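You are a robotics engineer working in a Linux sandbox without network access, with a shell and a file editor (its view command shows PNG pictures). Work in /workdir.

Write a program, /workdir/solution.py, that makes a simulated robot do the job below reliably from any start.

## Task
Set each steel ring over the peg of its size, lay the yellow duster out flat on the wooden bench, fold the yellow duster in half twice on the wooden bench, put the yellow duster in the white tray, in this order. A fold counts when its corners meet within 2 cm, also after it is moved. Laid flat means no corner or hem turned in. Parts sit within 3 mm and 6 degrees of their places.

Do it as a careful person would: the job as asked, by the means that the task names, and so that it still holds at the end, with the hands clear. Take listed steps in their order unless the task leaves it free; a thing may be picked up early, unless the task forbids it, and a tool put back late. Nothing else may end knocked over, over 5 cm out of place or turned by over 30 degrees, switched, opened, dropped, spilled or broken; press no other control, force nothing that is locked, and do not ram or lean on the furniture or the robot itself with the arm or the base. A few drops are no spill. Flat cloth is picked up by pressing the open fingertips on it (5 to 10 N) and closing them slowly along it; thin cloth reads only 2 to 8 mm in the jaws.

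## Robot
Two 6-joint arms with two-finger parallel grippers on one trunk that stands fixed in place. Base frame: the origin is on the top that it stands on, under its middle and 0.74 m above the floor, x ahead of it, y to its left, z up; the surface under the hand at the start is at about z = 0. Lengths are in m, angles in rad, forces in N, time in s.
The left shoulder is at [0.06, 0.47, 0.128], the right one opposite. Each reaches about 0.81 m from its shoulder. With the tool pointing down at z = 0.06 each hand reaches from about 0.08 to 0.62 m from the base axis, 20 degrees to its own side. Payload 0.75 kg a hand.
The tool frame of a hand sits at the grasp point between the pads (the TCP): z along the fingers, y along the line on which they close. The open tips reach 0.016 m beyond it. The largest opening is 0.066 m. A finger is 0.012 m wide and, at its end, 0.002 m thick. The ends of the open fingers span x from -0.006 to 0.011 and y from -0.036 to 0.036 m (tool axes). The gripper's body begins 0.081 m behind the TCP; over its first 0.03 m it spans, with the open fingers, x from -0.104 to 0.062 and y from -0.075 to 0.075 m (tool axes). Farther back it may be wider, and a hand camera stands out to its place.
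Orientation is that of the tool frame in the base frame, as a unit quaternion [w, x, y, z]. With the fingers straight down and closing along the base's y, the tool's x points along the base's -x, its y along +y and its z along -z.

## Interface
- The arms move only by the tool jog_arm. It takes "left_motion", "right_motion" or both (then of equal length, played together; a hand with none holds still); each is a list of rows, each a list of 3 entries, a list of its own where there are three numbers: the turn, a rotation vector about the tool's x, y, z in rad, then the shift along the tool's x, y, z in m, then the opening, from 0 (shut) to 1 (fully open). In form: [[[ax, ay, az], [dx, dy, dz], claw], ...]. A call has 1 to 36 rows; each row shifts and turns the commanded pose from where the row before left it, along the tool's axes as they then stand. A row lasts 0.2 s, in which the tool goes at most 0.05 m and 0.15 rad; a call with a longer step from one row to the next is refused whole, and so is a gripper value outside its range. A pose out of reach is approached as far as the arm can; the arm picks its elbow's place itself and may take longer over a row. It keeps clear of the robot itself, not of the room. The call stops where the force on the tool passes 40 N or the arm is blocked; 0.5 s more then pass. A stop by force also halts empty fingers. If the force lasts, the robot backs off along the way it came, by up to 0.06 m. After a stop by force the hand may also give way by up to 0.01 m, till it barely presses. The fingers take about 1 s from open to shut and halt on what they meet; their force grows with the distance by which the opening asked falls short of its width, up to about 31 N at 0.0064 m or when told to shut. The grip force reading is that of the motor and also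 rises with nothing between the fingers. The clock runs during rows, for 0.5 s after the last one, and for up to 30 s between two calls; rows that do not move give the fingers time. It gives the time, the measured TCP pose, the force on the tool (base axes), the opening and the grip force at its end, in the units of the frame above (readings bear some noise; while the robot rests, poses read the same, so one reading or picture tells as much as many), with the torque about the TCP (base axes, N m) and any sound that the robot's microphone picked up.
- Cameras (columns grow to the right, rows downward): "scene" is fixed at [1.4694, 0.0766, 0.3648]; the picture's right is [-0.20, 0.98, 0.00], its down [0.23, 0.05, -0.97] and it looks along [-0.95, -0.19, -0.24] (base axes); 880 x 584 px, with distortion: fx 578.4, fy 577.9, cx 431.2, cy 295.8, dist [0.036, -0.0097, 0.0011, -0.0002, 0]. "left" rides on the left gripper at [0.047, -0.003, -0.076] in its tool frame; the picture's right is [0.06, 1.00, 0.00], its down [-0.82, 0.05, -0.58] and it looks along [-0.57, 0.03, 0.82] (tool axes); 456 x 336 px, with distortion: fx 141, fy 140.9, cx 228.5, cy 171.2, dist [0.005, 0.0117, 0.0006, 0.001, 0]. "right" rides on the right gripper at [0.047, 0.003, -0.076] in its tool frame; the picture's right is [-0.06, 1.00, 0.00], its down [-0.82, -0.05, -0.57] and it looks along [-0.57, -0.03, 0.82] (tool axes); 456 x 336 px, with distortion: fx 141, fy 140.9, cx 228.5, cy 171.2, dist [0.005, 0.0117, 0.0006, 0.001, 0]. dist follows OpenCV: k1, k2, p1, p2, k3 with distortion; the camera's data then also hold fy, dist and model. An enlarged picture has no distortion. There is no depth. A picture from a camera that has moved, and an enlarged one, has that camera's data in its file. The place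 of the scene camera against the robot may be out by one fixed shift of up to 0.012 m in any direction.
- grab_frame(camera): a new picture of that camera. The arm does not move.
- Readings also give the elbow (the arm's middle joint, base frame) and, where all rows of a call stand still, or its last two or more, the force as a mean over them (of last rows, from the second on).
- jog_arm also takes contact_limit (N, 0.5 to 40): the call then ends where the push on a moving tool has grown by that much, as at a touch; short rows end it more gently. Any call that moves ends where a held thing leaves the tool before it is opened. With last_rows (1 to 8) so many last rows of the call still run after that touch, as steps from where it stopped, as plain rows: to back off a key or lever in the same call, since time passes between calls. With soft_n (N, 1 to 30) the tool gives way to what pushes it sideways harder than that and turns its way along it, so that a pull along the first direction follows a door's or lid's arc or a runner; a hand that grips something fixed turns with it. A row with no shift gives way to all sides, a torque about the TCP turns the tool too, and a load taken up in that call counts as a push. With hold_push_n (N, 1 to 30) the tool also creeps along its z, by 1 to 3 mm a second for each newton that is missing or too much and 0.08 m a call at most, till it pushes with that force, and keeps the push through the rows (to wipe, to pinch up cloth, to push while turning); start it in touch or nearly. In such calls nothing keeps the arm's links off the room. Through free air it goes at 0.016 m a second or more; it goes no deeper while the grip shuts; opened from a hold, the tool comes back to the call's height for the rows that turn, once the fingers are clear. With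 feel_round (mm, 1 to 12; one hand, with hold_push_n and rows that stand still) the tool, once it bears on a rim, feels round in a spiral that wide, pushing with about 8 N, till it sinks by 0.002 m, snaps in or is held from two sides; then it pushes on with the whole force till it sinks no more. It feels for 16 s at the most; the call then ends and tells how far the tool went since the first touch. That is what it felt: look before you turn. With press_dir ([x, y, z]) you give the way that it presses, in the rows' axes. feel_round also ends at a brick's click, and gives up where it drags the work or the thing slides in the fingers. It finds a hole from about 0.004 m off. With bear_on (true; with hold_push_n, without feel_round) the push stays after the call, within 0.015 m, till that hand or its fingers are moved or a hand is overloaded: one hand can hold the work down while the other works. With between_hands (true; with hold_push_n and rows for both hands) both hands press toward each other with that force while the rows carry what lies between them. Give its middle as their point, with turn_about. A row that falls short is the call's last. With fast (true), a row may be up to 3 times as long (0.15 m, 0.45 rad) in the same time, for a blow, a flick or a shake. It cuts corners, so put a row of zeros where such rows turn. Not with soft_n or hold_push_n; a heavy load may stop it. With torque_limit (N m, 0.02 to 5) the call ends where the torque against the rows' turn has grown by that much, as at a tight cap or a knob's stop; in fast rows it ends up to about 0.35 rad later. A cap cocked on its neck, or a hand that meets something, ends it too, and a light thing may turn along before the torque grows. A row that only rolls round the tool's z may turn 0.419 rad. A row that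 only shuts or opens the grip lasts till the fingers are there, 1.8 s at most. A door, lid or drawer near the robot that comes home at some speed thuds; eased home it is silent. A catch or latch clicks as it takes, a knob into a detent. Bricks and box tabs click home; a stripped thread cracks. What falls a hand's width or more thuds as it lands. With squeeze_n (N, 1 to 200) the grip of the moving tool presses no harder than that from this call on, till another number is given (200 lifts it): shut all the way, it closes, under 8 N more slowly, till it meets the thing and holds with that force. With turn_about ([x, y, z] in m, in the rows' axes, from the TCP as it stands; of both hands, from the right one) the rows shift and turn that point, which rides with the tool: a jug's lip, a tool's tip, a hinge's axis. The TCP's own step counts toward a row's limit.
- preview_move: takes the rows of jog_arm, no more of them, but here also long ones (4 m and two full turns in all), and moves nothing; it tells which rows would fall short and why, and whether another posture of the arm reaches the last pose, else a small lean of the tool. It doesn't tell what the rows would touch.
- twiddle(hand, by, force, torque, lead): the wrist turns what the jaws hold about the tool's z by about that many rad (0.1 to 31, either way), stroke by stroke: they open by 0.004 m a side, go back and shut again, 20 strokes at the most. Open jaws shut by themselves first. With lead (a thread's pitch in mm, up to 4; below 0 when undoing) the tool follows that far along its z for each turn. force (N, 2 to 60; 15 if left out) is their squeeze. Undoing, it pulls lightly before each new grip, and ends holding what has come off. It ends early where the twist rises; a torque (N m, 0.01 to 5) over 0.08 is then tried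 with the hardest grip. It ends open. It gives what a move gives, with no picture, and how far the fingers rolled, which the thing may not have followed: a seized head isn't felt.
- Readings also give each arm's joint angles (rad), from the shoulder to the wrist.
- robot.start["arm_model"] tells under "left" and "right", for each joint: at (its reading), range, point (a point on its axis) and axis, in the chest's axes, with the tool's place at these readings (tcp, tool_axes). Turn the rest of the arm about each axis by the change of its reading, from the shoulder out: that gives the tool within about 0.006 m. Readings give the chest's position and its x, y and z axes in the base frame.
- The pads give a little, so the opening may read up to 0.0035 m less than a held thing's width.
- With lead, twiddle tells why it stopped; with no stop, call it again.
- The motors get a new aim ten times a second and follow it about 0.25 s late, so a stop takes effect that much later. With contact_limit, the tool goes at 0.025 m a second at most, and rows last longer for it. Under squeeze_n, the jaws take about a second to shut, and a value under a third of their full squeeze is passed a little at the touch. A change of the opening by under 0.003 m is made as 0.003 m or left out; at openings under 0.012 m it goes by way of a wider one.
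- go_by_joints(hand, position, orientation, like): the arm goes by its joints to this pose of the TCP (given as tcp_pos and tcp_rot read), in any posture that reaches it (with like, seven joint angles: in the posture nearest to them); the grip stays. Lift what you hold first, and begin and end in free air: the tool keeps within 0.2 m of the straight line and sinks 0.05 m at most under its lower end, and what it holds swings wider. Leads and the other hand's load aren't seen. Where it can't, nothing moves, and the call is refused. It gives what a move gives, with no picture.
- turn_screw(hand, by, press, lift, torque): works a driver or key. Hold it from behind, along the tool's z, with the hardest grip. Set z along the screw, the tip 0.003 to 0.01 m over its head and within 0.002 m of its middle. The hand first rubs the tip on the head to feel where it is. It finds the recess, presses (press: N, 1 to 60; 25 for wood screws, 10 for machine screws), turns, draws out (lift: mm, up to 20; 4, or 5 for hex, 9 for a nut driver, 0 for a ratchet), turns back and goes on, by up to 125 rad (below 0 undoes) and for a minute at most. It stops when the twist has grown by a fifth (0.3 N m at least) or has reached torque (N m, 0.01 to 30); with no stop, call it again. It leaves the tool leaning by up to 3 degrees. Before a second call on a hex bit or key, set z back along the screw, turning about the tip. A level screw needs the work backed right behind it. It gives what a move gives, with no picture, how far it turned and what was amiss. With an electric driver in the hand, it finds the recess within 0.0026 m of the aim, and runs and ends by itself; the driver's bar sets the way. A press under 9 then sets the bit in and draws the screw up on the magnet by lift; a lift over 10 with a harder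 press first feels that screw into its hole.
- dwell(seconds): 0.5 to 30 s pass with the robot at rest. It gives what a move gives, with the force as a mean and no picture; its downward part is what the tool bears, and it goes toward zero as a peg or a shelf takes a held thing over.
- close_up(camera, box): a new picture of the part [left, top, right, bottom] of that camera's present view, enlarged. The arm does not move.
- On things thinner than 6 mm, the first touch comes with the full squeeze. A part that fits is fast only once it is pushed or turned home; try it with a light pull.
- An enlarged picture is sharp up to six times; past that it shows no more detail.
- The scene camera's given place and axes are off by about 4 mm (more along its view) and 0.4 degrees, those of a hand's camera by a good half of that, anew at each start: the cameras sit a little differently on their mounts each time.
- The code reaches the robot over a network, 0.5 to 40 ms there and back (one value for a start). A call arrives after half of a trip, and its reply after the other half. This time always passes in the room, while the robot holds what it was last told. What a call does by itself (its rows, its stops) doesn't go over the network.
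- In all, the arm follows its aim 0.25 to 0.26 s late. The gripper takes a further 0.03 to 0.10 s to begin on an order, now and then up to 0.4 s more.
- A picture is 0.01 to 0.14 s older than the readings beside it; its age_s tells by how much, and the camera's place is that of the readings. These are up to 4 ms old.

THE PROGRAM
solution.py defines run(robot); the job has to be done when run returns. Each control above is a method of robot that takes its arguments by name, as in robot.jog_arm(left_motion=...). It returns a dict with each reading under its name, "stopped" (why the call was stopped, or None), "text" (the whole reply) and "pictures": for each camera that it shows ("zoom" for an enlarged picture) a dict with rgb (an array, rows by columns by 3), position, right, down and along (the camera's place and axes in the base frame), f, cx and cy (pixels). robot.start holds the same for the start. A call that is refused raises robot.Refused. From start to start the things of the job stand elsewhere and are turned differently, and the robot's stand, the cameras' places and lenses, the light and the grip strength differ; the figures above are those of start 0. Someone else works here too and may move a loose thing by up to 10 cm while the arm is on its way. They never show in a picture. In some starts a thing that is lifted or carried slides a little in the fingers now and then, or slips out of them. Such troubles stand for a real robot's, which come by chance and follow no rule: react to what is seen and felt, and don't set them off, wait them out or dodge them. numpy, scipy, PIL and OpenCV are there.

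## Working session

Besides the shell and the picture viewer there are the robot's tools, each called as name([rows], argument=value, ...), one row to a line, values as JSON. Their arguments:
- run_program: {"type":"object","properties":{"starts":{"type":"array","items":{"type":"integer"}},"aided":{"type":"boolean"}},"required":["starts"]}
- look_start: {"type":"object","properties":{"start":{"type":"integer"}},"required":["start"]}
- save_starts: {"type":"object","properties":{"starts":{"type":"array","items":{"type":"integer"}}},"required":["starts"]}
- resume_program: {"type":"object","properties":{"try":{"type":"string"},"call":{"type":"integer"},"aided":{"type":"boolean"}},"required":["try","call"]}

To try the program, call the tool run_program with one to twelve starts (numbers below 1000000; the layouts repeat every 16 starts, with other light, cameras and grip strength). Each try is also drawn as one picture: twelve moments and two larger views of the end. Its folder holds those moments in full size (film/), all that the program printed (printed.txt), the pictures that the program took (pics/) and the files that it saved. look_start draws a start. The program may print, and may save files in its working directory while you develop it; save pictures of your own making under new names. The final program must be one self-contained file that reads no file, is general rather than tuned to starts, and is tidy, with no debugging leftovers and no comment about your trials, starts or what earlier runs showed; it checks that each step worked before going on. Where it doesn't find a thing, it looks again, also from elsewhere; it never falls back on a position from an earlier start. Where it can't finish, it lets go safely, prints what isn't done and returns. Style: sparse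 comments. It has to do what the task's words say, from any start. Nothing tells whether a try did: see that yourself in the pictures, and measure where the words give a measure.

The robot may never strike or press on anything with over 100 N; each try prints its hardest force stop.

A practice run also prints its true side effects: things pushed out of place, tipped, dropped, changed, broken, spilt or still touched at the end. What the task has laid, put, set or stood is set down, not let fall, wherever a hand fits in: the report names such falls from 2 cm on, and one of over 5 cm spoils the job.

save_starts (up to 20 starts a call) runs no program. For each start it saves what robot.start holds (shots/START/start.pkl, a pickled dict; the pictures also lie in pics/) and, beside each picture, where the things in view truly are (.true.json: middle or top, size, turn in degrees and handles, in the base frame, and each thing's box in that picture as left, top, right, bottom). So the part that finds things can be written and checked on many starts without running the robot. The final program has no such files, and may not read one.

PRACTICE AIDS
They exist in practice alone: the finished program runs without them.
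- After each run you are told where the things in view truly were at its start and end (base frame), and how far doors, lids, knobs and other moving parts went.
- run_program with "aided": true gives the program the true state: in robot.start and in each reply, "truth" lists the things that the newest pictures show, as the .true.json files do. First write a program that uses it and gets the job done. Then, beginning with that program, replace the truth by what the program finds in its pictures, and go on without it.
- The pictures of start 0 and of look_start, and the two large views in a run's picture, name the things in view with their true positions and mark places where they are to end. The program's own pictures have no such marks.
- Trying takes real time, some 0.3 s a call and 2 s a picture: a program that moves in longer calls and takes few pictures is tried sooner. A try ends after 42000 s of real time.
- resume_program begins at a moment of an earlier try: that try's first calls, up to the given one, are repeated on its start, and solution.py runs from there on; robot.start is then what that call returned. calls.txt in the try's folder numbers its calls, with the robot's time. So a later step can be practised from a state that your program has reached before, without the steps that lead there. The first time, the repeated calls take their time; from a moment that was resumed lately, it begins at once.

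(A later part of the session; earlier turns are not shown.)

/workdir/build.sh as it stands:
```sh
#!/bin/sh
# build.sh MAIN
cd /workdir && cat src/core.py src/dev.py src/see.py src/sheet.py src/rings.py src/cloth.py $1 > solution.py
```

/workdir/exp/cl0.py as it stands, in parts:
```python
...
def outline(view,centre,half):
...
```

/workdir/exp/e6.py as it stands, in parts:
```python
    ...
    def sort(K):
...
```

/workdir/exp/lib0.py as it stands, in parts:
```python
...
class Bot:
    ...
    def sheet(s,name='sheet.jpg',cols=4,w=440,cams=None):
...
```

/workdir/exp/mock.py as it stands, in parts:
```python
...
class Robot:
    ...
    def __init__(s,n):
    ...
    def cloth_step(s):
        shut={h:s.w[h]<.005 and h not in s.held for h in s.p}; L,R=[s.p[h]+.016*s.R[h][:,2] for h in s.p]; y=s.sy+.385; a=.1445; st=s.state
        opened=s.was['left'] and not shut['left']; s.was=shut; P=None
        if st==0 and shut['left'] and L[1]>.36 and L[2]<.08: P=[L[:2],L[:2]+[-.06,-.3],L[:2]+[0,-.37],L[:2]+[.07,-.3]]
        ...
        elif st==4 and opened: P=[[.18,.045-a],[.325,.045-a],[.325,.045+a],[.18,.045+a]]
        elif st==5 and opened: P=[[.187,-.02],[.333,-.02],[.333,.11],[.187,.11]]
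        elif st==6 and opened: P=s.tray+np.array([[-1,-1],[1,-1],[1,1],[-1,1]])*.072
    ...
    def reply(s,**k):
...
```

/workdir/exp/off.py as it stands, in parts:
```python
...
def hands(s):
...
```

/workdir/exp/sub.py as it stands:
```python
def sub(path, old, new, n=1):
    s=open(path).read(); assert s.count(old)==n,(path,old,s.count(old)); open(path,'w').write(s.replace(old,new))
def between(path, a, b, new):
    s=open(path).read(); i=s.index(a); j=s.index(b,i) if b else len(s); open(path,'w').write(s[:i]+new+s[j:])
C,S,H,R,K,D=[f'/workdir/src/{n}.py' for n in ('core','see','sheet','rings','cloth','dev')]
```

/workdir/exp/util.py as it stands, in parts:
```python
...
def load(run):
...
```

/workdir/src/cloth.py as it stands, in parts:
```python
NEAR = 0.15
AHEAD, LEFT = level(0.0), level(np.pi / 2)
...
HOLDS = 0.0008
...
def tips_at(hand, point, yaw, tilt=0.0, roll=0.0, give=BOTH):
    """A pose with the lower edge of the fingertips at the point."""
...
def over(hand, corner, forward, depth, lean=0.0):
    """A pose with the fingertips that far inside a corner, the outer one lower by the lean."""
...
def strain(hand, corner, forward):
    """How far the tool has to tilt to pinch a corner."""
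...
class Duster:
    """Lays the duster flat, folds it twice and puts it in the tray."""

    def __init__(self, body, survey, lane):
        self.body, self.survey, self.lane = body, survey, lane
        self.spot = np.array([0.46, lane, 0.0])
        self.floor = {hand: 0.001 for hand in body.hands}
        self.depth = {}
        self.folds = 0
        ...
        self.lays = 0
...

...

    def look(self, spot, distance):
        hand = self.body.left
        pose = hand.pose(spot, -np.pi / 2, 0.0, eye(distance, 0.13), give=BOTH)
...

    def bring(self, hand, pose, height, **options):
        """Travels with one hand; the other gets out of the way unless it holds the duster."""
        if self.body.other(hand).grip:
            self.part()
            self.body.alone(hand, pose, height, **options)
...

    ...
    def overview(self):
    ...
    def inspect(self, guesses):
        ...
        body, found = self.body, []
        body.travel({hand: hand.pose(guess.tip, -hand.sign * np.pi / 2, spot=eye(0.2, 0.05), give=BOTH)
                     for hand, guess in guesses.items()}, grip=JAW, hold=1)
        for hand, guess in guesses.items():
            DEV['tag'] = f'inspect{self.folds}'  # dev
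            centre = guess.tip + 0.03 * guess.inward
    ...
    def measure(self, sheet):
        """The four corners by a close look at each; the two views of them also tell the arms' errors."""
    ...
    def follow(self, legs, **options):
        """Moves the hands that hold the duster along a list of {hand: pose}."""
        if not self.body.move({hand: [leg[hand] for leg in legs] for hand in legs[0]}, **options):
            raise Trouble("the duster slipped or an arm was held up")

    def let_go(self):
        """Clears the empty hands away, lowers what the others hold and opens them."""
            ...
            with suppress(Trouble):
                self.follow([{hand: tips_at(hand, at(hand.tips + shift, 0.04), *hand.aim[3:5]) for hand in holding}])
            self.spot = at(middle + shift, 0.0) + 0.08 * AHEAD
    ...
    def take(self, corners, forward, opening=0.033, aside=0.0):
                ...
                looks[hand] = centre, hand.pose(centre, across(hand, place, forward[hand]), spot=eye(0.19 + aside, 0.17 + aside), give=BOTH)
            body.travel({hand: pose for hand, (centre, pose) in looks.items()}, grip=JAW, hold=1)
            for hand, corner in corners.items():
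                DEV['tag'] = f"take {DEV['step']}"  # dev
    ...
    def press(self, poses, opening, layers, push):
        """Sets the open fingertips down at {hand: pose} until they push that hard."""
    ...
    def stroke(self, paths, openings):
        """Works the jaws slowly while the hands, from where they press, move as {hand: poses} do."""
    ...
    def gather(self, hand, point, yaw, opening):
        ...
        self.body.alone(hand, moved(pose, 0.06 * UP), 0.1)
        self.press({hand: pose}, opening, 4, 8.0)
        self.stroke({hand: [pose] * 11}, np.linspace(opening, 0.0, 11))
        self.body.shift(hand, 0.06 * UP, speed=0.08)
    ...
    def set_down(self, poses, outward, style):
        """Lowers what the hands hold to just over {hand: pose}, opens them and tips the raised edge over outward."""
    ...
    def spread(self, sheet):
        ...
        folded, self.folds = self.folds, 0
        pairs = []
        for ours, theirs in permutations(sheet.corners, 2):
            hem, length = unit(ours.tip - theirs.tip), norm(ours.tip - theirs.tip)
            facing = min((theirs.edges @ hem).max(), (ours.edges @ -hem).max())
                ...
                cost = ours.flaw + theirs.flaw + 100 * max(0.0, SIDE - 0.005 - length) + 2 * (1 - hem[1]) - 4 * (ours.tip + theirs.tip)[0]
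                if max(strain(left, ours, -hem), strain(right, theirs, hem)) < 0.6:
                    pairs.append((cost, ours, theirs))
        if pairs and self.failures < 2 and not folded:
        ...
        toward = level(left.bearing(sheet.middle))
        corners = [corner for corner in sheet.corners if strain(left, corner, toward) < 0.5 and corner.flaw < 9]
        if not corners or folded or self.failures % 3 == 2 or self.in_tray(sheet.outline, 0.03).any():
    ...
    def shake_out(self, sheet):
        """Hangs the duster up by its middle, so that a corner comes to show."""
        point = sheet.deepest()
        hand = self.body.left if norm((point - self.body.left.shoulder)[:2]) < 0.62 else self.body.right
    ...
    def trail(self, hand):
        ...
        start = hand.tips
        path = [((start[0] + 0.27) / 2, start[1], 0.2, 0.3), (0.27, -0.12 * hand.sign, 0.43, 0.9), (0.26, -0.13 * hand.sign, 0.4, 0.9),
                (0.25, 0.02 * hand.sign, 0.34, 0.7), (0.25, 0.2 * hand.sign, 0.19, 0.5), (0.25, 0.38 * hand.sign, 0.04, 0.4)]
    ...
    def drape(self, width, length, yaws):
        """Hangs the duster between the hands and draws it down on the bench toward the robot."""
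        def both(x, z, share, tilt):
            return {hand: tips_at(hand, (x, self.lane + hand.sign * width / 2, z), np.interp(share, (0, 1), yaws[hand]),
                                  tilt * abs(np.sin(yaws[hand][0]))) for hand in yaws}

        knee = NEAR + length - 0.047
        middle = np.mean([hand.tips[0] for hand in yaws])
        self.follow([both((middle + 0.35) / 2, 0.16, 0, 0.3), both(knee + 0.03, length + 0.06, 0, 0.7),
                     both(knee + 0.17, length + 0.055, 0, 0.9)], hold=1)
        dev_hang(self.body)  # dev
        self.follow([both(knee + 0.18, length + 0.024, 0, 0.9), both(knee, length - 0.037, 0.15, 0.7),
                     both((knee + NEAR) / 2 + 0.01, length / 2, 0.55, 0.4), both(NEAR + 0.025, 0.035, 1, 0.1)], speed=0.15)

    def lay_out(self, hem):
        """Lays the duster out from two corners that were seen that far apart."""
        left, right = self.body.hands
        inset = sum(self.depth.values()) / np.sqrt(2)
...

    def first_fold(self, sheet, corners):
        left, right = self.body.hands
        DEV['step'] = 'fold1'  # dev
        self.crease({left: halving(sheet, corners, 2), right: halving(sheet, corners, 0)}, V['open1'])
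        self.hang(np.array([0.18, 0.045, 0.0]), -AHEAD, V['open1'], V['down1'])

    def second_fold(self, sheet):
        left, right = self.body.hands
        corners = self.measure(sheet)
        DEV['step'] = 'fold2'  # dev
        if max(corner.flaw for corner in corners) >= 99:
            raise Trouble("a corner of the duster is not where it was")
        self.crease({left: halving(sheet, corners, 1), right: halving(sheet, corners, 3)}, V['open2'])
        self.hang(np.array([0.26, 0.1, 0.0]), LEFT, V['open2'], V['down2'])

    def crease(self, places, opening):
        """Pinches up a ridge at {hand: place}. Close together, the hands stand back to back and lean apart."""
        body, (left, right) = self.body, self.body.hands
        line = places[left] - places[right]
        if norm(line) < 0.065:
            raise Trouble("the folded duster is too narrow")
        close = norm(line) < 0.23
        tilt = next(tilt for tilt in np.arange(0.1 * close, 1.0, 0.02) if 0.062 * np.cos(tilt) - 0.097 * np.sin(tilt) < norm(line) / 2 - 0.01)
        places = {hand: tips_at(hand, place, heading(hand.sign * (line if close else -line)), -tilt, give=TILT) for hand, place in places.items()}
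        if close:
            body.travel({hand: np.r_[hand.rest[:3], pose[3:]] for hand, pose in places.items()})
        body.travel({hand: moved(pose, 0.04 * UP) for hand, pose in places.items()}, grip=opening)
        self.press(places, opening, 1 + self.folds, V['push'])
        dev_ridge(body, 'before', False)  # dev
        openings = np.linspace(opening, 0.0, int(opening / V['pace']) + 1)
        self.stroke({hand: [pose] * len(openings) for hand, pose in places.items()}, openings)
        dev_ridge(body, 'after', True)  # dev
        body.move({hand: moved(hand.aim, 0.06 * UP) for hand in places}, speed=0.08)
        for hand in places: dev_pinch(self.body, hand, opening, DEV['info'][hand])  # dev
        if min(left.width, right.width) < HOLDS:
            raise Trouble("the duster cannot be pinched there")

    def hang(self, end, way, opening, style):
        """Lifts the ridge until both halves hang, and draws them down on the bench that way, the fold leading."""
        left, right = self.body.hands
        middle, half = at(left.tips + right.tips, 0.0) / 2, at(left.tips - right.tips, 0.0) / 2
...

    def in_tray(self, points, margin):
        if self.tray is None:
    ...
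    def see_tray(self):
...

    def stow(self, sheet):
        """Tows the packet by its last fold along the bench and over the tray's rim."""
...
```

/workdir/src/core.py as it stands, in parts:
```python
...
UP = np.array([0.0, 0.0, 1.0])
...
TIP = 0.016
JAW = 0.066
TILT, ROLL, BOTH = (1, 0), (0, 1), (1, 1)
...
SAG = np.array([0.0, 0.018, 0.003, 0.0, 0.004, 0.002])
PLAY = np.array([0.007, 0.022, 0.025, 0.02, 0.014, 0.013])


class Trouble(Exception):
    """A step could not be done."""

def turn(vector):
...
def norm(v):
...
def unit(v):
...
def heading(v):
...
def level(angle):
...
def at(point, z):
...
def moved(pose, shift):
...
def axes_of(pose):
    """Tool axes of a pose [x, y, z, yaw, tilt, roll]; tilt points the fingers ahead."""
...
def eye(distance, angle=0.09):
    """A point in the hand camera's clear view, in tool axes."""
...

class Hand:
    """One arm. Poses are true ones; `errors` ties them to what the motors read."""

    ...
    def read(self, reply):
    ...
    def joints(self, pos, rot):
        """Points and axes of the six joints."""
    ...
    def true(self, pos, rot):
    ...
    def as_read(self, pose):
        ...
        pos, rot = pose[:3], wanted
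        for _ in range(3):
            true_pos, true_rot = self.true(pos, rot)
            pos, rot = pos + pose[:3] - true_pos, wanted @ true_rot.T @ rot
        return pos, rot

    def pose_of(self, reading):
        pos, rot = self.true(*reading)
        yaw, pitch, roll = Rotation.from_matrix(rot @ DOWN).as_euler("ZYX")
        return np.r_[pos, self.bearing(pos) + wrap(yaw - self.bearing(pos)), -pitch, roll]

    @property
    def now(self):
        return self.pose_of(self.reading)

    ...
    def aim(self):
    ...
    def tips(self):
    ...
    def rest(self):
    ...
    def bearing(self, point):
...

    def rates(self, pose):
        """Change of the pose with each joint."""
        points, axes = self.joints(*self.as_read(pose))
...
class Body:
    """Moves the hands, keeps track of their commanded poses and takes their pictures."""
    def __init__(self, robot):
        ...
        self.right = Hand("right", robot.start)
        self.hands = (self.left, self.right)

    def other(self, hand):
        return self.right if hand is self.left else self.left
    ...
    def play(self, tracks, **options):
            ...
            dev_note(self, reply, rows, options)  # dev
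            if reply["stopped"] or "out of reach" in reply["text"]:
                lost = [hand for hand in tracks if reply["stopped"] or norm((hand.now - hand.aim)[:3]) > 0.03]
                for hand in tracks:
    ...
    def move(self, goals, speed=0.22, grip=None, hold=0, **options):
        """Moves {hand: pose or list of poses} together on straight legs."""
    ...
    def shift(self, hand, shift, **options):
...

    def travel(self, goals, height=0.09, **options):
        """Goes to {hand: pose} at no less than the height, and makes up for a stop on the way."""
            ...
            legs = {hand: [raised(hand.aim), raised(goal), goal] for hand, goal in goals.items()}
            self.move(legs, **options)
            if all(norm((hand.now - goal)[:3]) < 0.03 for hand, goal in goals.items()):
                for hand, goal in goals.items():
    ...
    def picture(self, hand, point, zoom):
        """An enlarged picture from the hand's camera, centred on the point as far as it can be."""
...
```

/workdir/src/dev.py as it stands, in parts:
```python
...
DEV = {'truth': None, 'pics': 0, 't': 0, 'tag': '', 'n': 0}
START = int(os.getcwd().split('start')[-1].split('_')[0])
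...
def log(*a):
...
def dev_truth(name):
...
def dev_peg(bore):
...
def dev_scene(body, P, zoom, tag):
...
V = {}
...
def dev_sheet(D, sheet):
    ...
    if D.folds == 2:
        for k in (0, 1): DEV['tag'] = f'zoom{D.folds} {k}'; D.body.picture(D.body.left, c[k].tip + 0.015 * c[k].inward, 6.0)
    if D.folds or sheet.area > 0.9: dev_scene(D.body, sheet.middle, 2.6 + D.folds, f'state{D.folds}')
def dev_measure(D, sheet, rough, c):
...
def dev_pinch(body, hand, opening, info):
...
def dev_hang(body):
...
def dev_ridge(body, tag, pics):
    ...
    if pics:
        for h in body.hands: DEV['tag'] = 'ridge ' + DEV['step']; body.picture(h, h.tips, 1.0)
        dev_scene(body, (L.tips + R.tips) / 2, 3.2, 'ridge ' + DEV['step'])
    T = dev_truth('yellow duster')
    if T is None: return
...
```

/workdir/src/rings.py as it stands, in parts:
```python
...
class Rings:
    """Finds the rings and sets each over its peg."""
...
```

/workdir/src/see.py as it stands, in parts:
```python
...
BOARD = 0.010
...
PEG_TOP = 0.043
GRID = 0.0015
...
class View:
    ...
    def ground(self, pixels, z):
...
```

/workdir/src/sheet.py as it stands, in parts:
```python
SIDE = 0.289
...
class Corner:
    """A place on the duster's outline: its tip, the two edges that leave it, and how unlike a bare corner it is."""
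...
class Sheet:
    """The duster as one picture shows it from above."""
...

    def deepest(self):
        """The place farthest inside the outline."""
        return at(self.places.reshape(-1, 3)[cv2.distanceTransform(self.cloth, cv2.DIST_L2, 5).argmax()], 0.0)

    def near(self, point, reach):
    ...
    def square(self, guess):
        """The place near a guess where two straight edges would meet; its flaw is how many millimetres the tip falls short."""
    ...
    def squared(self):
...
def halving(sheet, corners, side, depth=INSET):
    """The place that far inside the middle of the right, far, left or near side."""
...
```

```bash
cd /workdir; cp src/cloth.py src/cloth_v5.py; cp src/core.py src/core_v5.py
cat > /tmp/ed.py <<'E'
exec(open('/workdir/exp/sub.py').read())
sub(C, '''PLAY = np.array([0.007, 0.022, 0.025, 0.02, 0.014, 0.013])
''', '''PLAY = np.array([0.007, 0.022, 0.025, 0.02, 0.014, 0.013])
# Balls that cover a gripper: their places in tool axes and their radii.
BULK = np.array([[0, 0.022, -0.015, 0.025], [0, -0.022, -0.015, 0.025], [0, 0.038, -0.085, 0.038], [0, -0.038, -0.085, 0.038],
                 [0.025, 0, -0.09, 0.038], [-0.07, 0, -0.1, 0.036], [0, 0, -0.15, 0.05]])
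''')
sub(C, '''    def rates(self, pose):
''', '''    def balls(self, pose):
        """[x, y, z, radius] of balls that cover the gripper and the forearm."""
        rot = axes_of(pose)
        elbow, wrist = self.joints(pose[:3], rot)[0][2:4]
        return np.r_[np.c_[pose[:3] + BULK[:, :3] @ rot.T, BULK[:, 3]], np.c_[np.linspace(wrist, elbow, 6), np.full(6, 0.05)]]

    def rates(self, pose):
''')
sub(C, '''class Hand:
''', '''def room(ours, theirs):
    return (norm(ours[:, None, :3] - theirs[:, :3]) - ours[:, None, 3] - theirs[:, 3]).min()


class Hand:
''')
sub(C, '''        self.hands = (self.left, self.right)
''', '''        self.hands = (self.left, self.right)
        self.stopped = False
''')
sub(C, '''            if reply["stopped"] or "out of reach" in reply["text"]:
''', '''            self.stopped = bool(reply["stopped"])
            if self.stopped or "out of reach" in reply["text"]:
''')
sub(C, '''if reply["stopped"] or norm((hand.now''', '''if self.stopped or norm((hand.now''')
sub(C, '''            self.move(legs, **options)
            if all(norm''', '''            for hands in self.turns(legs):
                if not self.move({hand: legs[hand] for hand in hands}, **options):
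                    break
            if all(norm''')
sub(C, '''    def travel(self, goals''', '''    def turns(self, legs):
        """Who goes when: both hands at once, or one after the other where that leaves them more room."""
        if len(legs) == 1:
            return [legs]
        left, right = ([hand.balls(pose) for pose in np.linspace(*legs[hand][:2], 9)] for hand in self.hands)
        rooms = np.array([[room(ours, theirs) for theirs in right] for ours in left])
        orders = [(rooms.diagonal().min() + 0.005, [self.hands]),
                  (min(rooms[:, 0].min(), rooms[-1].min()), [[self.left], [self.right]]),
                  (min(rooms[0].min(), rooms[:, -1].min()), [[self.right], [self.left]])]
        if orders[0][0] < 0.03: log('   rooms', [round(o[0] * 1000) for o in orders])  # dev
        return max(orders, key=lambda order: min(order[0], 0.03))[1]

    def travel(self, goals''')

sub(H, '''    def deepest(self):
        """The place farthest inside the outline."""
        return at(self.places.reshape(-1, 3)[cv2.distanceTransform(self.cloth, cv2.DIST_L2, 5).argmax()], 0.0)
''', '''    def deepest(self, ground):
        """The place farthest inside the outline, on ground as low as can be."""
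        depths = cv2.distanceTransform(self.cloth, cv2.DIST_L2, 5) * GRID
        place = self.places.reshape(-1, 3)[(depths / (1 + 400 * ground(self.places))).argmax()]
        return at(place, ground(place))
''')

sub(K, '''    def __init__(self, body, survey, lane):
        self.body, self.survey, self.lane = body, survey, lane
        self.spot = np.array([0.46, lane, 0.0])
''', '''    def __init__(self, body, survey, stand):
        self.body, self.survey, self.stand = body, survey, stand
        self.lane = stand[1] + 0.375
        self.spot = np.array([0.46, self.lane, 0.0])
''')
sub(K, '''    def look(self, spot, distance):
''', '''    def ground(self, points):
        """Height of what lies under the duster there: the bench, the red board, or the rings on their stand."""
        x, y = np.moveaxis(points[..., :2] - self.stand[:2], -1, 0)
        return np.select([(y > 0.21) | ((x < -0.07) & (y > -0.07)), y > 0.075], [0.0, BOARD], PEG_TOP)

    def look(self, spot, distance):
''')
between(K, '''        body.travel({hand: hand.pose(guess.tip, -hand.sign''', '''            DEV['tag'] = f'inspect''', '''        poses = {hand: hand.pose(guess.tip, -hand.sign * np.pi / 2, spot=eye(0.2, 0.05), give=BOTH) for hand, guess in guesses.items()}
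        for hand, guess in guesses.items():
            other = body.other(hand)
            body.travel({hand: poses[hand], other: moved(poses[other], 0.07 * other.sign * LEFT)}, grip=JAW, hold=1)
''')
between(K, '''        if not self.body.move({hand: [leg[hand] for leg in legs] for hand in legs[0]}''', '''    def let_go''', '''        for _ in range(3):
            if self.body.move({hand: [leg[hand] for leg in legs] for hand in legs[0]}, **options):
                return
            if self.body.stopped:
                break
            nearest = np.argmin([sum(norm((hand.now - pose)[:3]) for hand, pose in leg.items()) for leg in legs])
            legs = legs[nearest + 1:] or legs[-1:]
        raise Trouble("the duster slipped or an arm was held up")

    def sags(self):
        return {hand: np.clip(hand.aim[2] - hand.now[2], -0.005, 0.02) for hand in self.body.hands}

''')
sub(K, '''at(hand.tips + shift, 0.04), *hand.aim[3:5])''', '''at(hand.tips + shift, 0.04), hand.aim[3], min(0.3, hand.aim[4]))''')
sub(K, '''            body.travel({hand: pose for hand, (centre, pose) in looks.items()}, grip=JAW, hold=1)
''', '''            if len(looks) == 1:
                self.bring(hand, looks[hand][1], 0.09, grip=JAW, hold=1)
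            else:
                body.travel({hand: pose for hand, (centre, pose) in looks.items()}, grip=JAW, hold=1)
''')
sub(K, '''        if self.body.other(hand).grip:
''', '''        if self.body.other(hand).grip > 0.1:
''')
sub(K, '''        self.press({hand: pose}, opening, 4, 8.0)
''', '''        self.press({hand: pose}, opening, 4, 8.0 * (point[2] < PEG_TOP))
''')
sub(K, '''        pairs = []
        for ours, theirs in permutations(sheet.corners, 2):
''', '''        pairs, free = [], [corner for corner in sheet.corners if not self.ground(corner.tip)]
        for ours, theirs in permutations(free, 2):
''')
sub(K, '''                if max(strain(left, ours, -hem), strain(right, theirs, hem)) < 0.6:
''', '''                if (max(strain(left, ours, -hem), strain(right, theirs, hem)) < 0.6
                        and room(left.balls(over(left, ours, -hem, 0.03)), right.balls(over(right, theirs, hem, 0.03))) > 0.01):
''')
sub(K, '''corners = [corner for corner in sheet.corners if strain(left, corner, toward)''', '''corners = [corner for corner in free if strain(left, corner, toward)''')
sub(K, '''sheet.deepest()''', '''sheet.deepest(self.ground)''')
sub(K, '''(0.27, -0.12 * hand.sign, 0.43, 0.9), (0.26, -0.13 * hand.sign, 0.4, 0.9),''', '''(0.27, -0.11 * hand.sign, 0.425, 1.0), (0.26, -0.125 * hand.sign, 0.4, 1.0),''')
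between(K, '''        def both(x, z, share, tilt):''', '''    def lay_out''', '''        def both(x, z, share, tilt):
            return {hand: tips_at(hand, (x, self.lane + hand.sign * width / 2, z + sags[hand] * (1 - share) * x / start),
                                  np.interp(share, (0, 1), yaws[hand]), tilt * abs(np.sin(yaws[hand][0]))) for hand in yaws}

        knee = NEAR + length - 0.07
        start, sags = knee + 0.24, dict.fromkeys(yaws, 0.0)
        middle = np.mean([hand.tips[0] for hand in yaws])
        self.follow([both((middle + 0.35) / 2, 0.16, 0, 0.3), both(knee + 0.05, length + 0.06, 0, 0.7),
                     both(start, length + 0.05, 0, 0.9)], hold=1)
        dev_hang(self.body)  # dev
        sags = self.sags()
        self.follow([both(start - 0.01, length + 0.013, 0, 0.9), both(knee + 0.06, length - 0.018, 0, 0.75), both(knee, length - 0.047, 0.15, 0.65),
                     both((knee + NEAR) / 2 + 0.01, length / 2 - 0.005, 0.55, 0.4), both(NEAR + 0.025, 0.035, 1, 0.1)], speed=0.15)

''')
between(K, '''    def first_fold''', '''    def in_tray''', '''    def first_fold(self, sheet, corners):
        left, right = self.body.hands
        DEV['step'] = 'fold1'  # dev
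        self.crease({left: halving(sheet, corners, 2), right: halving(sheet, corners, 0)}, V['open1'], V['bias1'])
        end = np.array([0.18, 0.045, 0.0])
        self.hang(end, unit(end - [0.45, self.lane, 0.0]), V['open1'], V['down1'])

    def second_fold(self, sheet):
        left, right = self.body.hands
        corners = self.measure(sheet)
        DEV['step'] = 'fold2'  # dev
        if max(corner.flaw for corner in corners) >= 99:
            raise Trouble("a corner of the duster is not where it was")
        places = {left: halving(sheet, corners, 1) + 0.003 * LEFT, right: halving(sheet, corners, 3) + 0.003 * LEFT}
        self.crease(places, V['open2'], V['bias2'])
        self.hang(np.array([0.24, -0.075, 0.0]), -LEFT, V['open2'], V['down2'])

    def crease(self, places, opening, bias):
        """Pinches up a ridge at {hand: place}. Close together, the hands stand back to back and lean apart."""
        body, (left, right) = self.body, self.body.hands
        line = places[left] - places[right]
        if norm(line) < 0.065:
            raise Trouble("the folded duster is too narrow")
        close = norm(line) < 0.23
        tilt = next(tilt for tilt in np.arange(0.1 * close, 1.0, 0.02) if 0.062 * np.cos(tilt) - 0.097 * np.sin(tilt) < norm(line) / 2 - 0.01)
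        yaws = {hand: heading(hand.sign * (line if close else -line)) for hand in places}
        places = {hand: tips_at(hand, place, yaws[hand], -tilt, bias * np.sin(yaws[hand] - hand.bearing(place)), TILT) for hand, place in places.items()}
        if close:
            body.travel({hand: np.r_[hand.rest[:3], pose[3:]] for hand, pose in places.items()})
        body.travel({hand: moved(pose, 0.04 * UP) for hand, pose in places.items()}, grip=opening)
        if close: dev_trials(self, places, opening)  # dev
        self.press(places, opening, 1 + self.folds, V['push'])
        dev_ridge(body, 'before', False)  # dev
        openings = np.linspace(opening, 0.0, int(opening / 0.004) + 1)
        if close: self.stroke({hand: [pose] * 6 for hand, pose in places.items()}, openings[:6]); dev_ridge(body, 'mid', True); openings = openings[5:]  # dev
        self.stroke({hand: [pose] * len(openings) for hand, pose in places.items()}, openings)
        dev_ridge(body, 'after', True)  # dev
        body.move({hand: moved(hand.aim, 0.06 * UP) for hand in places}, speed=0.08)
        for hand in places: dev_pinch(self.body, hand, opening, DEV['info'][hand])  # dev
        if min(left.width, right.width) < HOLDS:
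            raise Trouble("the duster cannot be pinched there")

    def hang(self, end, way, opening, style):
        """Lifts the ridge until both halves hang, and draws them down on the bench that way, the fold leading."""
        left, right = self.body.hands
        middle, half = at(left.tips + right.tips, 0.0) / 2, at(left.tips - right.tips, 0.0) / 2
        swing = (heading(way) - heading(half)) % np.pi - np.pi / 2
        length, grips = (SIDE - opening) / 2 + 0.009, {hand: hand.aim[3:5] for hand in (left, right)}
        sags = dict.fromkeys(grips, 0.0)

        def both(point, z, share=1.0):
            return {hand: hand.pose(at(point + hand.sign * turn(share * swing * UP) @ half, z + sags[hand] * (z > 0.02)),
                                    yaw + share * swing, tilt, TIP * UP, 0.01, give=ROLL) for hand, (yaw, tilt) in grips.items()}

        self.follow([both(middle, length + 0.04, 0.0), both(end - 0.29 * way, length + 0.04)], speed=0.12, hold=2)
        dev_hang(self.body)  # dev
        sags = self.sags()
        self.follow([both(end - run * way, z) for run, z in ((0.275, length + 0.011), (0.2, length + 0.001), (0.125, length - 0.009),
                                                             (0.08, length - 0.03), (0.02, 0.04))], speed=0.12)
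        self.set_down(both(end, 0.001 + 0.002 * self.folds), dict.fromkeys(grips, way), style)
        self.folds += 1
        self.spot = end - 0.06 * way

''')
between(K, '''    def stow(self, sheet):''', None, '''    def nip(self, corner, z=0.0):
        """Shuts the left hand's jaws across the packet's open corner, so that they hold all four tips."""
        hand, yaw = self.body.left, heading(-corner.inward)
        centre = corner.tip + 0.025 * corner.inward
        self.bring(hand, hand.pose(corner.tip, yaw, spot=eye(0.2, 0.14), give=BOTH), 0.1, grip=JAW, hold=1)
        DEV['tag'] = 'take stow'  # dev
        corner = Sheet(self.body.picture(hand, centre, 2.0), centre, 0.1, z + 0.005).square(corner)
        if corner is None:
            raise Trouble("a corner of the duster is not where it was")
        dev_nip(self, corner, 'before')  # dev
        pose = tips_at(hand, at(corner.tip + (corner.flaw / 1000 + V['nip']) * corner.inward, z), yaw, give=TILT)
        self.press({hand: pose}, JAW, 3, V['nip push'])
        self.stroke({hand: [pose] * 15}, np.linspace(JAW, 0.0, 15))
        dev_nip(self, corner, 'shut')  # dev
        self.body.shift(hand, 0.022 * UP, speed=0.08)
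        dev_pinch(self.body, hand, JAW, DEV['info'][hand])  # dev
        if hand.width < HOLDS:
            raise Trouble("the duster cannot be pinched there")

    def stow(self, sheet):
        """Tows the packet by its four corners along the bench and in over a corner of the tray."""
        hand = self.body.left
        self.see_tray()
        DEV['step'] = 'stow'  # dev
        corner = sheet.squared()[2]
        self.nip(corner)
        way = level(self.tray[3] + np.pi / 4 + np.pi / 2 * np.round((heading(self.tray[:3] - corner.tip) - self.tray[3] - np.pi / 4) / (np.pi / 2)))
        start = (hand.tips - self.tray[:3]) @ way
        path = [at(hand.tips, 0.025)] + [at(self.tray[:3] + run * way, z + self.floor[hand])
                                         for run, z in ((-0.31, 0.028), (-0.23, 0.035), (-0.18, 0.055), (-0.06, 0.055), (0.06, 0.035)) if run > start + 0.04]
        tail, legs = at(hand.tips, 0.0) + 0.12 * corner.inward, []
        for first, last in zip(path, path[1:]):
            for point in np.linspace(first, last, int(norm(last - first) / 0.02) + 2)[1:]:
                tail = at(point, 0.0) + 0.12 * unit(tail - at(point, 0.0))
                legs.append({hand: tips_at(hand, point, heading(point - tail))})
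        self.follow(legs[:-8], speed=0.11); dev_hang(self.body); legs = legs[-8:]  # dev
        self.follow(legs, speed=0.11)
        self.set_down({hand: tips_at(hand, at(self.tray[:3] + 0.08 * way, 0.001), heading(way))}, {hand: way}, 'plain')
        self.spot = self.tray[:3]
        dev_again(self, way)  # dev
''')
E
python3 /tmp/ed.py
cat >> src/dev.py <<'E'
def dev_spread():
    T = dev_truth('yellow duster')
    if T is None: return 0
    c = np.array(T['own_corners']); return norm((c[:, None] - c)[..., :2]).max()
def dev_nip(D, corner, tag):
    hand = D.body.left; DEV['tag'] = 'nip ' + tag
    if tag == 'shut': dev_scene(D.body, hand.tips, 6, 'nip shut')
    else: D.body.picture(hand, corner.tip + 0.015 * corner.inward, 4.5)
    T = dev_truth('yellow duster')
    if T is None: return
    c = np.array(T['own_corners']) - (hand.tips if tag == 'shut' else corner.tip)
    log('NIP', tag, 'flaw', round(corner.flaw), 'in', (c @ corner.inward * 1000).round().astype(int).tolist(), 'side', (c @ np.cross(UP, corner.inward) * 1000).round().astype(int).tolist(),
        'z', (np.array(T['own_corners'])[:, 2] * 1000).round().astype(int).tolist(), 'spread', round(dev_spread() * 1000), 'w', round(hand.width * 1000, 1), 'top', T['top_z'])
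def dev_again(D, way):
    hand = D.body.left
    for k in range(2):
        guess = Corner(D.tray[:3] + 0.1 * way, [turn(0.75 * np.pi * UP) @ way, turn(-0.75 * np.pi * UP) @ way])
        D.bring(hand, hand.pose(guess.tip, heading(way), spot=eye(0.2, 0.14), give=BOTH), 0.1, grip=JAW, hold=1)
        DEV['tag'] = 'nip tray'; D.body.picture(hand, guess.tip - 0.03 * way, 2.0); dev_nip(D, guess, 'after'); dev_scene(D.body, D.tray[:3], 5, 'nip scene')
        if k or not 0.018 < dev_spread() < 0.045 or DEV.get('once'): return
        DEV['step'] = 'again'; d = V['nip']; V['nip'] = d + 0.006
        try: D.nip(guess, 0.003)
        finally: V['nip'] = d
        D.body.shift(hand, -0.017 * UP, speed=0.06); D.body.move({hand: hand.aim}, grip=0.014 + hand.width); D.body.shift(hand, 0.06 * UP, speed=0.08)
def dev_trials(D, places, opening):
    T = dev_truth('yellow duster'); body = D.body
    if T is None: return
    c = np.array(T['own_corners']); bad = np.sort(norm(c[:, None] - c)[np.triu_indices(4, 1)])[1] > 0.024
    if not (bad or V.get('trials')): return
    tests = [(0.04, 8), (-0.02, 8), (0.02, 8), (0.0, 8), (0.06, 8), (0.02, 4), (0.02, 12)]
    for bias, push in (tests if bad else tests[:4])[::1 if START % 2 else -1]:
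        poses = {h: np.r_[p[:5], bias] for h, p in places.items()}
        D.press(poses, opening, 2, push); DEV['tag'] = 'trial'; body.picture(body.left, body.left.tips, 1.0); dev_ridge(body, f'try_{bias}_{push}', False)
        D.stroke({h: [p] * 6 for h, p in poses.items()}, np.linspace(opening, opening - 0.02, 6)); body.picture(body.left, body.left.tips, 1.0); dev_ridge(body, 'tried', False)
        D.stroke({h: [p] * 4 for h, p in poses.items()}, np.linspace(opening - 0.02, opening, 4))
        body.move({h: moved(h.aim, 0.03 * UP) for h in poses}, speed=0.1)
    body.picture(body.left, body.left.tips, 1.0)
E
python3 - <<'E'
exec(open('/workdir/exp/sub.py').read())
sub(D,'''        for k in (0, 1): DEV['tag'] = f'zoom{D.folds} {k}'; D.body.picture(D.body.left, c[k].tip + 0.015 * c[k].inward, 6.0)
''','''        DEV['tag'] = 'zoom2'; D.body.picture(D.body.left, c[2].tip + 0.015 * c[2].inward, 6.0)
''')
sub(D,'''        for h in body.hands: DEV['tag'] = 'ridge ' + DEV['step']; body.picture(h, h.tips, 1.0)
        dev_scene(body, (L.tips + R.tips) / 2, 3.2, 'ridge ' + DEV['step'])
''','''        for h in body.hands[:1 + (tag != 'mid')]: DEV['tag'] = f"ridge {DEV['step']} {tag}"; body.picture(h, h.tips, 1.0)
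''')
E
cat > exp/m1.py <<'E'


ORDER = [112, 113, 114, 115, 116, 117, 118, 119, 120, 121, 123, 126]
def variant(i):
    V.update(blunt=7.5, lays=3, skim=0.035, tamp=0.06, down0='topple', tamps=(0.058, 0.063), dwell=3,
             open1=0.045, bias1=(0.01, 0.03)[i % 2], push=8.0, down1=('long', 'topple')[i // 2 % 2],
             open2=(0.052, 0.06)[i // 2 % 2], bias2=(0.02, 0.045)[i % 2], down2=('plain', 'topple')[i // 4 % 2],
             nip=(0.016, 0.022, 0.028)[i % 3], trials=i in (1, 6, 8))
    V['nip push'] = 5.0
    log('V', V)
def run(robot):
    body = Body(robot); DEV['truth'] = robot.start.get('truth'); DEV['limit'] = 100 * 60; i = ORDER.index(START) if START in ORDER else 0
    rings = Rings(body)
    try:
        DEV['simlimit'] = 420
        try: rings.run()
        except Exception: log(traceback.format_exc()); print(traceback.format_exc()[-150:])
        DEV['simlimit'] = 1e9
        log('SEATED', rings.seated, DEV['t'], 'OFF', None if dev_peg(30) is None or rings.stand is None else rings.stand.place[:3] - dev_peg(30))
        duster = Duster(body, rings.survey, rings.stand.place if rings.stand else np.array([0.41, -0.3]))
        for cycle in range(5):
            variant(i + 13 * cycle); duster.done = False; duster.lays = 0
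            if cycle:
                try: duster.spread(duster.overview())
                except Trouble as trouble: log('TROUBLE', trouble); duster.let_go()
            duster.run(); log('DONE', duster.done, DEV['t'])
            if time.time() - _T0 > 82 * 60 or DEV.get('once'): break
    except SystemExit: pass
    except Exception: log(traceback.format_exc()); print(traceback.format_exc()[-150:])
E
python3 - <<'E'
exec(open('/workdir/exp/sub.py').read())
M='/workdir/exp/mock.py'
sub(M,"P=[[.187,-.02],[.333,-.02],[.333,.11],[.187,.11]]","P=[[.167,-.075],[.313,-.075],[.313,.06],[.167,.06]]")
sub(M,"y=s.sy+.385","y=s.sy+.375")
E
sh build.sh exp/m1.py; timeout 550 python3 exp/mock.py 113 121; for s in 113 121; do grep -E "^(SHEET|TROUBLE|DONE|NIP|Trace|   rooms|[A-Za-z]*Error)" /tmp/mock/000_start$s/log.txt | cut -c1-150; done
python3 - <<'E'
import json
for s in range(16):
    T={}
    for c in ('scene','left','right'):
        d=json.load(open(f'/workdir/shots/{s}/pics/000_{c}.true.json'))
        for t in (d if isinstance(d,list) else d.get('things',d)): T[t['name']]=t
    t=T.get('duster tray'); print(s, t and {k:v for k,v in t.items() if k not in('name','box')})
E
```

```text
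113 time 439 calls 420 pics 132 cpu 19 rings 6 cloth state 7
121 time 415 calls 401 pics 131 cpu 20 rings 6 cloth state 7
SHEET t=146 folds 0 sm 0 area 0.171 True box [118. 151.] sides [110. 125. 113. 130.] blunt [-6, 12, 7, -6] all [(503, -4, 1.3), (573, 77, 1.7), (522, 
SHEET t=227 folds 0 sm 0 area 0.573 True box [211. 287.] sides [207. 266. 209. 257.] blunt [5, -5, -8, 99] all [(148, -26, 0.7), (360, -68, 1.2), (358
SHEET t=277 folds 0 sm 0 area 1.001 True box [292. 290.] sides [291. 289. 289. 287.] blunt [1, 1, 1, 1] all [(148, -71, 1.0), (439, -71, 0.9), (437, 2
SHEET t=309 folds 1 sm 0 area 0.500 True box [146. 288.] sides [146. 288. 144. 288.] blunt [2, 2, 1, 1] all [(179, -98, 0.7), (325, -98, 0.5), (323, 1
   rooms [19, 12, 14]
SHEET t=406 folds 2 sm 0 area 0.230 True box [145. 133.] sides [145. 133. 145. 133.] blunt [1, 1, 1, 1] all [(168, -73, 0.1), (313, -73, 0.1), (313, 5
NIP before flaw 1 in [-90, -97, -145, -254] side [189, 68, 62, 174] z [2, 4, 1, 1] spread 189 w 66.0 top 0.057
NIP shut flaw 1 in [-112, -119, -168, -276] side [189, 68, 62, 174] z [2, 4, 1, 1] spread 189 w 3.5 top 0.057
NIP after flaw 0 in [418, 411, 363, 254] side [216, 95, 89, 201] z [2, 4, 1, 1] spread 189 w 66.0 top 0.057
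SHEET t=439 folds 2 sm 0 area 0.240 True box [142. 142.] sides [142. 142. 142. 142.] blunt [1, 2, 1, 1] all [(511, 299, 4.3), (653, 300, 4.7), (653, 4
DONE True 438.999999999999
SHEET t=132 folds 0 sm 0 area 0.169 True box [119. 149.] sides [110. 124. 113. 128.] blunt [-5, 12, 6, -6] all [(472, 109, 1.2), (543, 190, 1.8), (492
SHEET t=200 folds 0 sm 0 area 0.573 True box [212. 286.] sides [206. 266. 188. 224.] blunt [5, -5, -7, 12] all [(360, 30, 1.5), (358, 318, 1.1), (179,
SHEET t=251 folds 0 sm 0 area 1.000 True box [292. 290.] sides [290. 289. 289. 289.] blunt [1, 1, 1, 2] all [(147, 29, 1.0), (439, 30, 0.5), (438, 319
SHEET t=284 folds 1 sm 0 area 0.502 True box [146. 290.] sides [146. 288. 144. 288.] blunt [2, 2, 1, 0] all [(179, -99, 0.3), (325, -99, 0.3), (324, 1
   rooms [19, 12, 14]
SHEET t=380 folds 2 sm 0 area 0.229 True box [145. 133.] sides [145. 133. 145. 133.] blunt [1, 1, 2, 1] all [(168, -73, 0.1), (313, -73, 0.1), (311, 5
NIP before flaw 1 in [-158, -167, -211, -290] side [87, -29, -41, 68] z [1, 1, 3, 3] spread 157 w 66.0 top 0.052
NIP shut flaw 1 in [-175, -183, -228, -307] side [87, -29, -41, 68] z [1, 1, 3, 3] spread 157 w 3.5 top 0.052
NIP after flaw 0 in [432, 423, 379, 300] side [176, 60, 48, 156] z [1, 1, 3, 3] spread 157 w 66.0 top 0.052
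SHEET t=415 folds 2 sm 0 area 0.240 True box [142. 142.] sides [142. 142. 142. 141.] blunt [1, 1, 1, 1] all [(524, 397, 4.4), (666, 397, 4.5), (666, 5
DONE True 414.599999999999
0 {'centre': [0.584, 0.359, 0.011], 'size': [0.22, 0.22, 0.022], 'yaw': 91.0, 'tilt': 0, 'foot_top_z': [0.0, 0.022]}
1 {'centre': [0.585, 0.37, 0.011], 'size': [0.22, 0.22, 0.022], 'yaw': 90.0, 'tilt': 0, 'foot_top_z': [0.0, 0.022]}
2 {'centre': [0.601, 0.35, 0.011], 'size': [0.22, 0.22, 0.022], 'yaw': 88.0, 'tilt': 0, 'foot_top_z': [0.0, 0.022]}
3 {'centre': [0.603, 0.338, 0.011], 'size': [0.22, 0.22, 0.022], 'yaw': 88.0, 'tilt': 0, 'foot_top_z': [0.0, 0.022]}
4 {'centre': [0.597, 0.349, 0.011], 'size': [0.22, 0.22, 0.022], 'yaw': 88.0, 'tilt': 0, 'foot_top_z': [0.0, 0.022]}
5 {'centre': [0.592, 0.347, 0.011], 'size': [0.22, 0.22, 0.022], 'yaw': 87.0, 'tilt': 0, 'foot_top_z': [0.0, 0.022]}
6 {'centre': [0.593, 0.353, 0.011], 'size': [0.22, 0.22, 0.022], 'yaw': 89.0, 'tilt': 0, 'foot_top_z': [0.0, 0.022]}
7 {'centre': [0.593, 0.354, 0.011], 'size': [0.22, 0.22, 0.022], 'yaw': 88.0, 'tilt': 0, 'foot_top_z': [0.0, 0.022]}
8 None
9 {'centre': [0.597, 0.468, 0.011], 'size': [0.22, 0.22, 0.022], 'yaw': 91.0, 'tilt': 0, 'foot_top_z': [0.0, 0.022]}
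10 {'centre': [0.594, 0.389, 0.011], 'size': [0.22, 0.22, 0.022], 'yaw': 91.0, 'tilt': 0, 'foot_top_z': [0.0, 0.022]}
11 {'centre': [0.585, 0.354, 0.011], 'size': [0.22, 0.22, 0.022], 'yaw': 93.0, 'tilt': 0, 'foot_top_z': [0.0, 0.022]}
12 {'centre': [0.599, 0.339, 0.011], 'size': [0.22, 0.22, 0.022], 'yaw': 82.0, 'tilt': 0, 'foot_top_z': [0.0, 0.022]}
13 {'centre': [0.607, 0.392, 0.011], 'size': [0.22, 0.22, 0.022], 'yaw': 93.0, 'tilt': 0, 'foot_top_z': [0.0, 0.022]}
14 {'centre': [0.59, 0.344, 0.011], 'size': [0.22, 0.22, 0.022], 'yaw': 86.0, 'tilt': 0, 'foot_top_z': [0.0, 0.022]}
15 {'centre': [0.6, 0.351, 0.011], 'size': [0.22, 0.22, 0.022], 'yaw': 85.0, 'tilt': 0, 'foot_top_z': [0.0, 0.022]}
```

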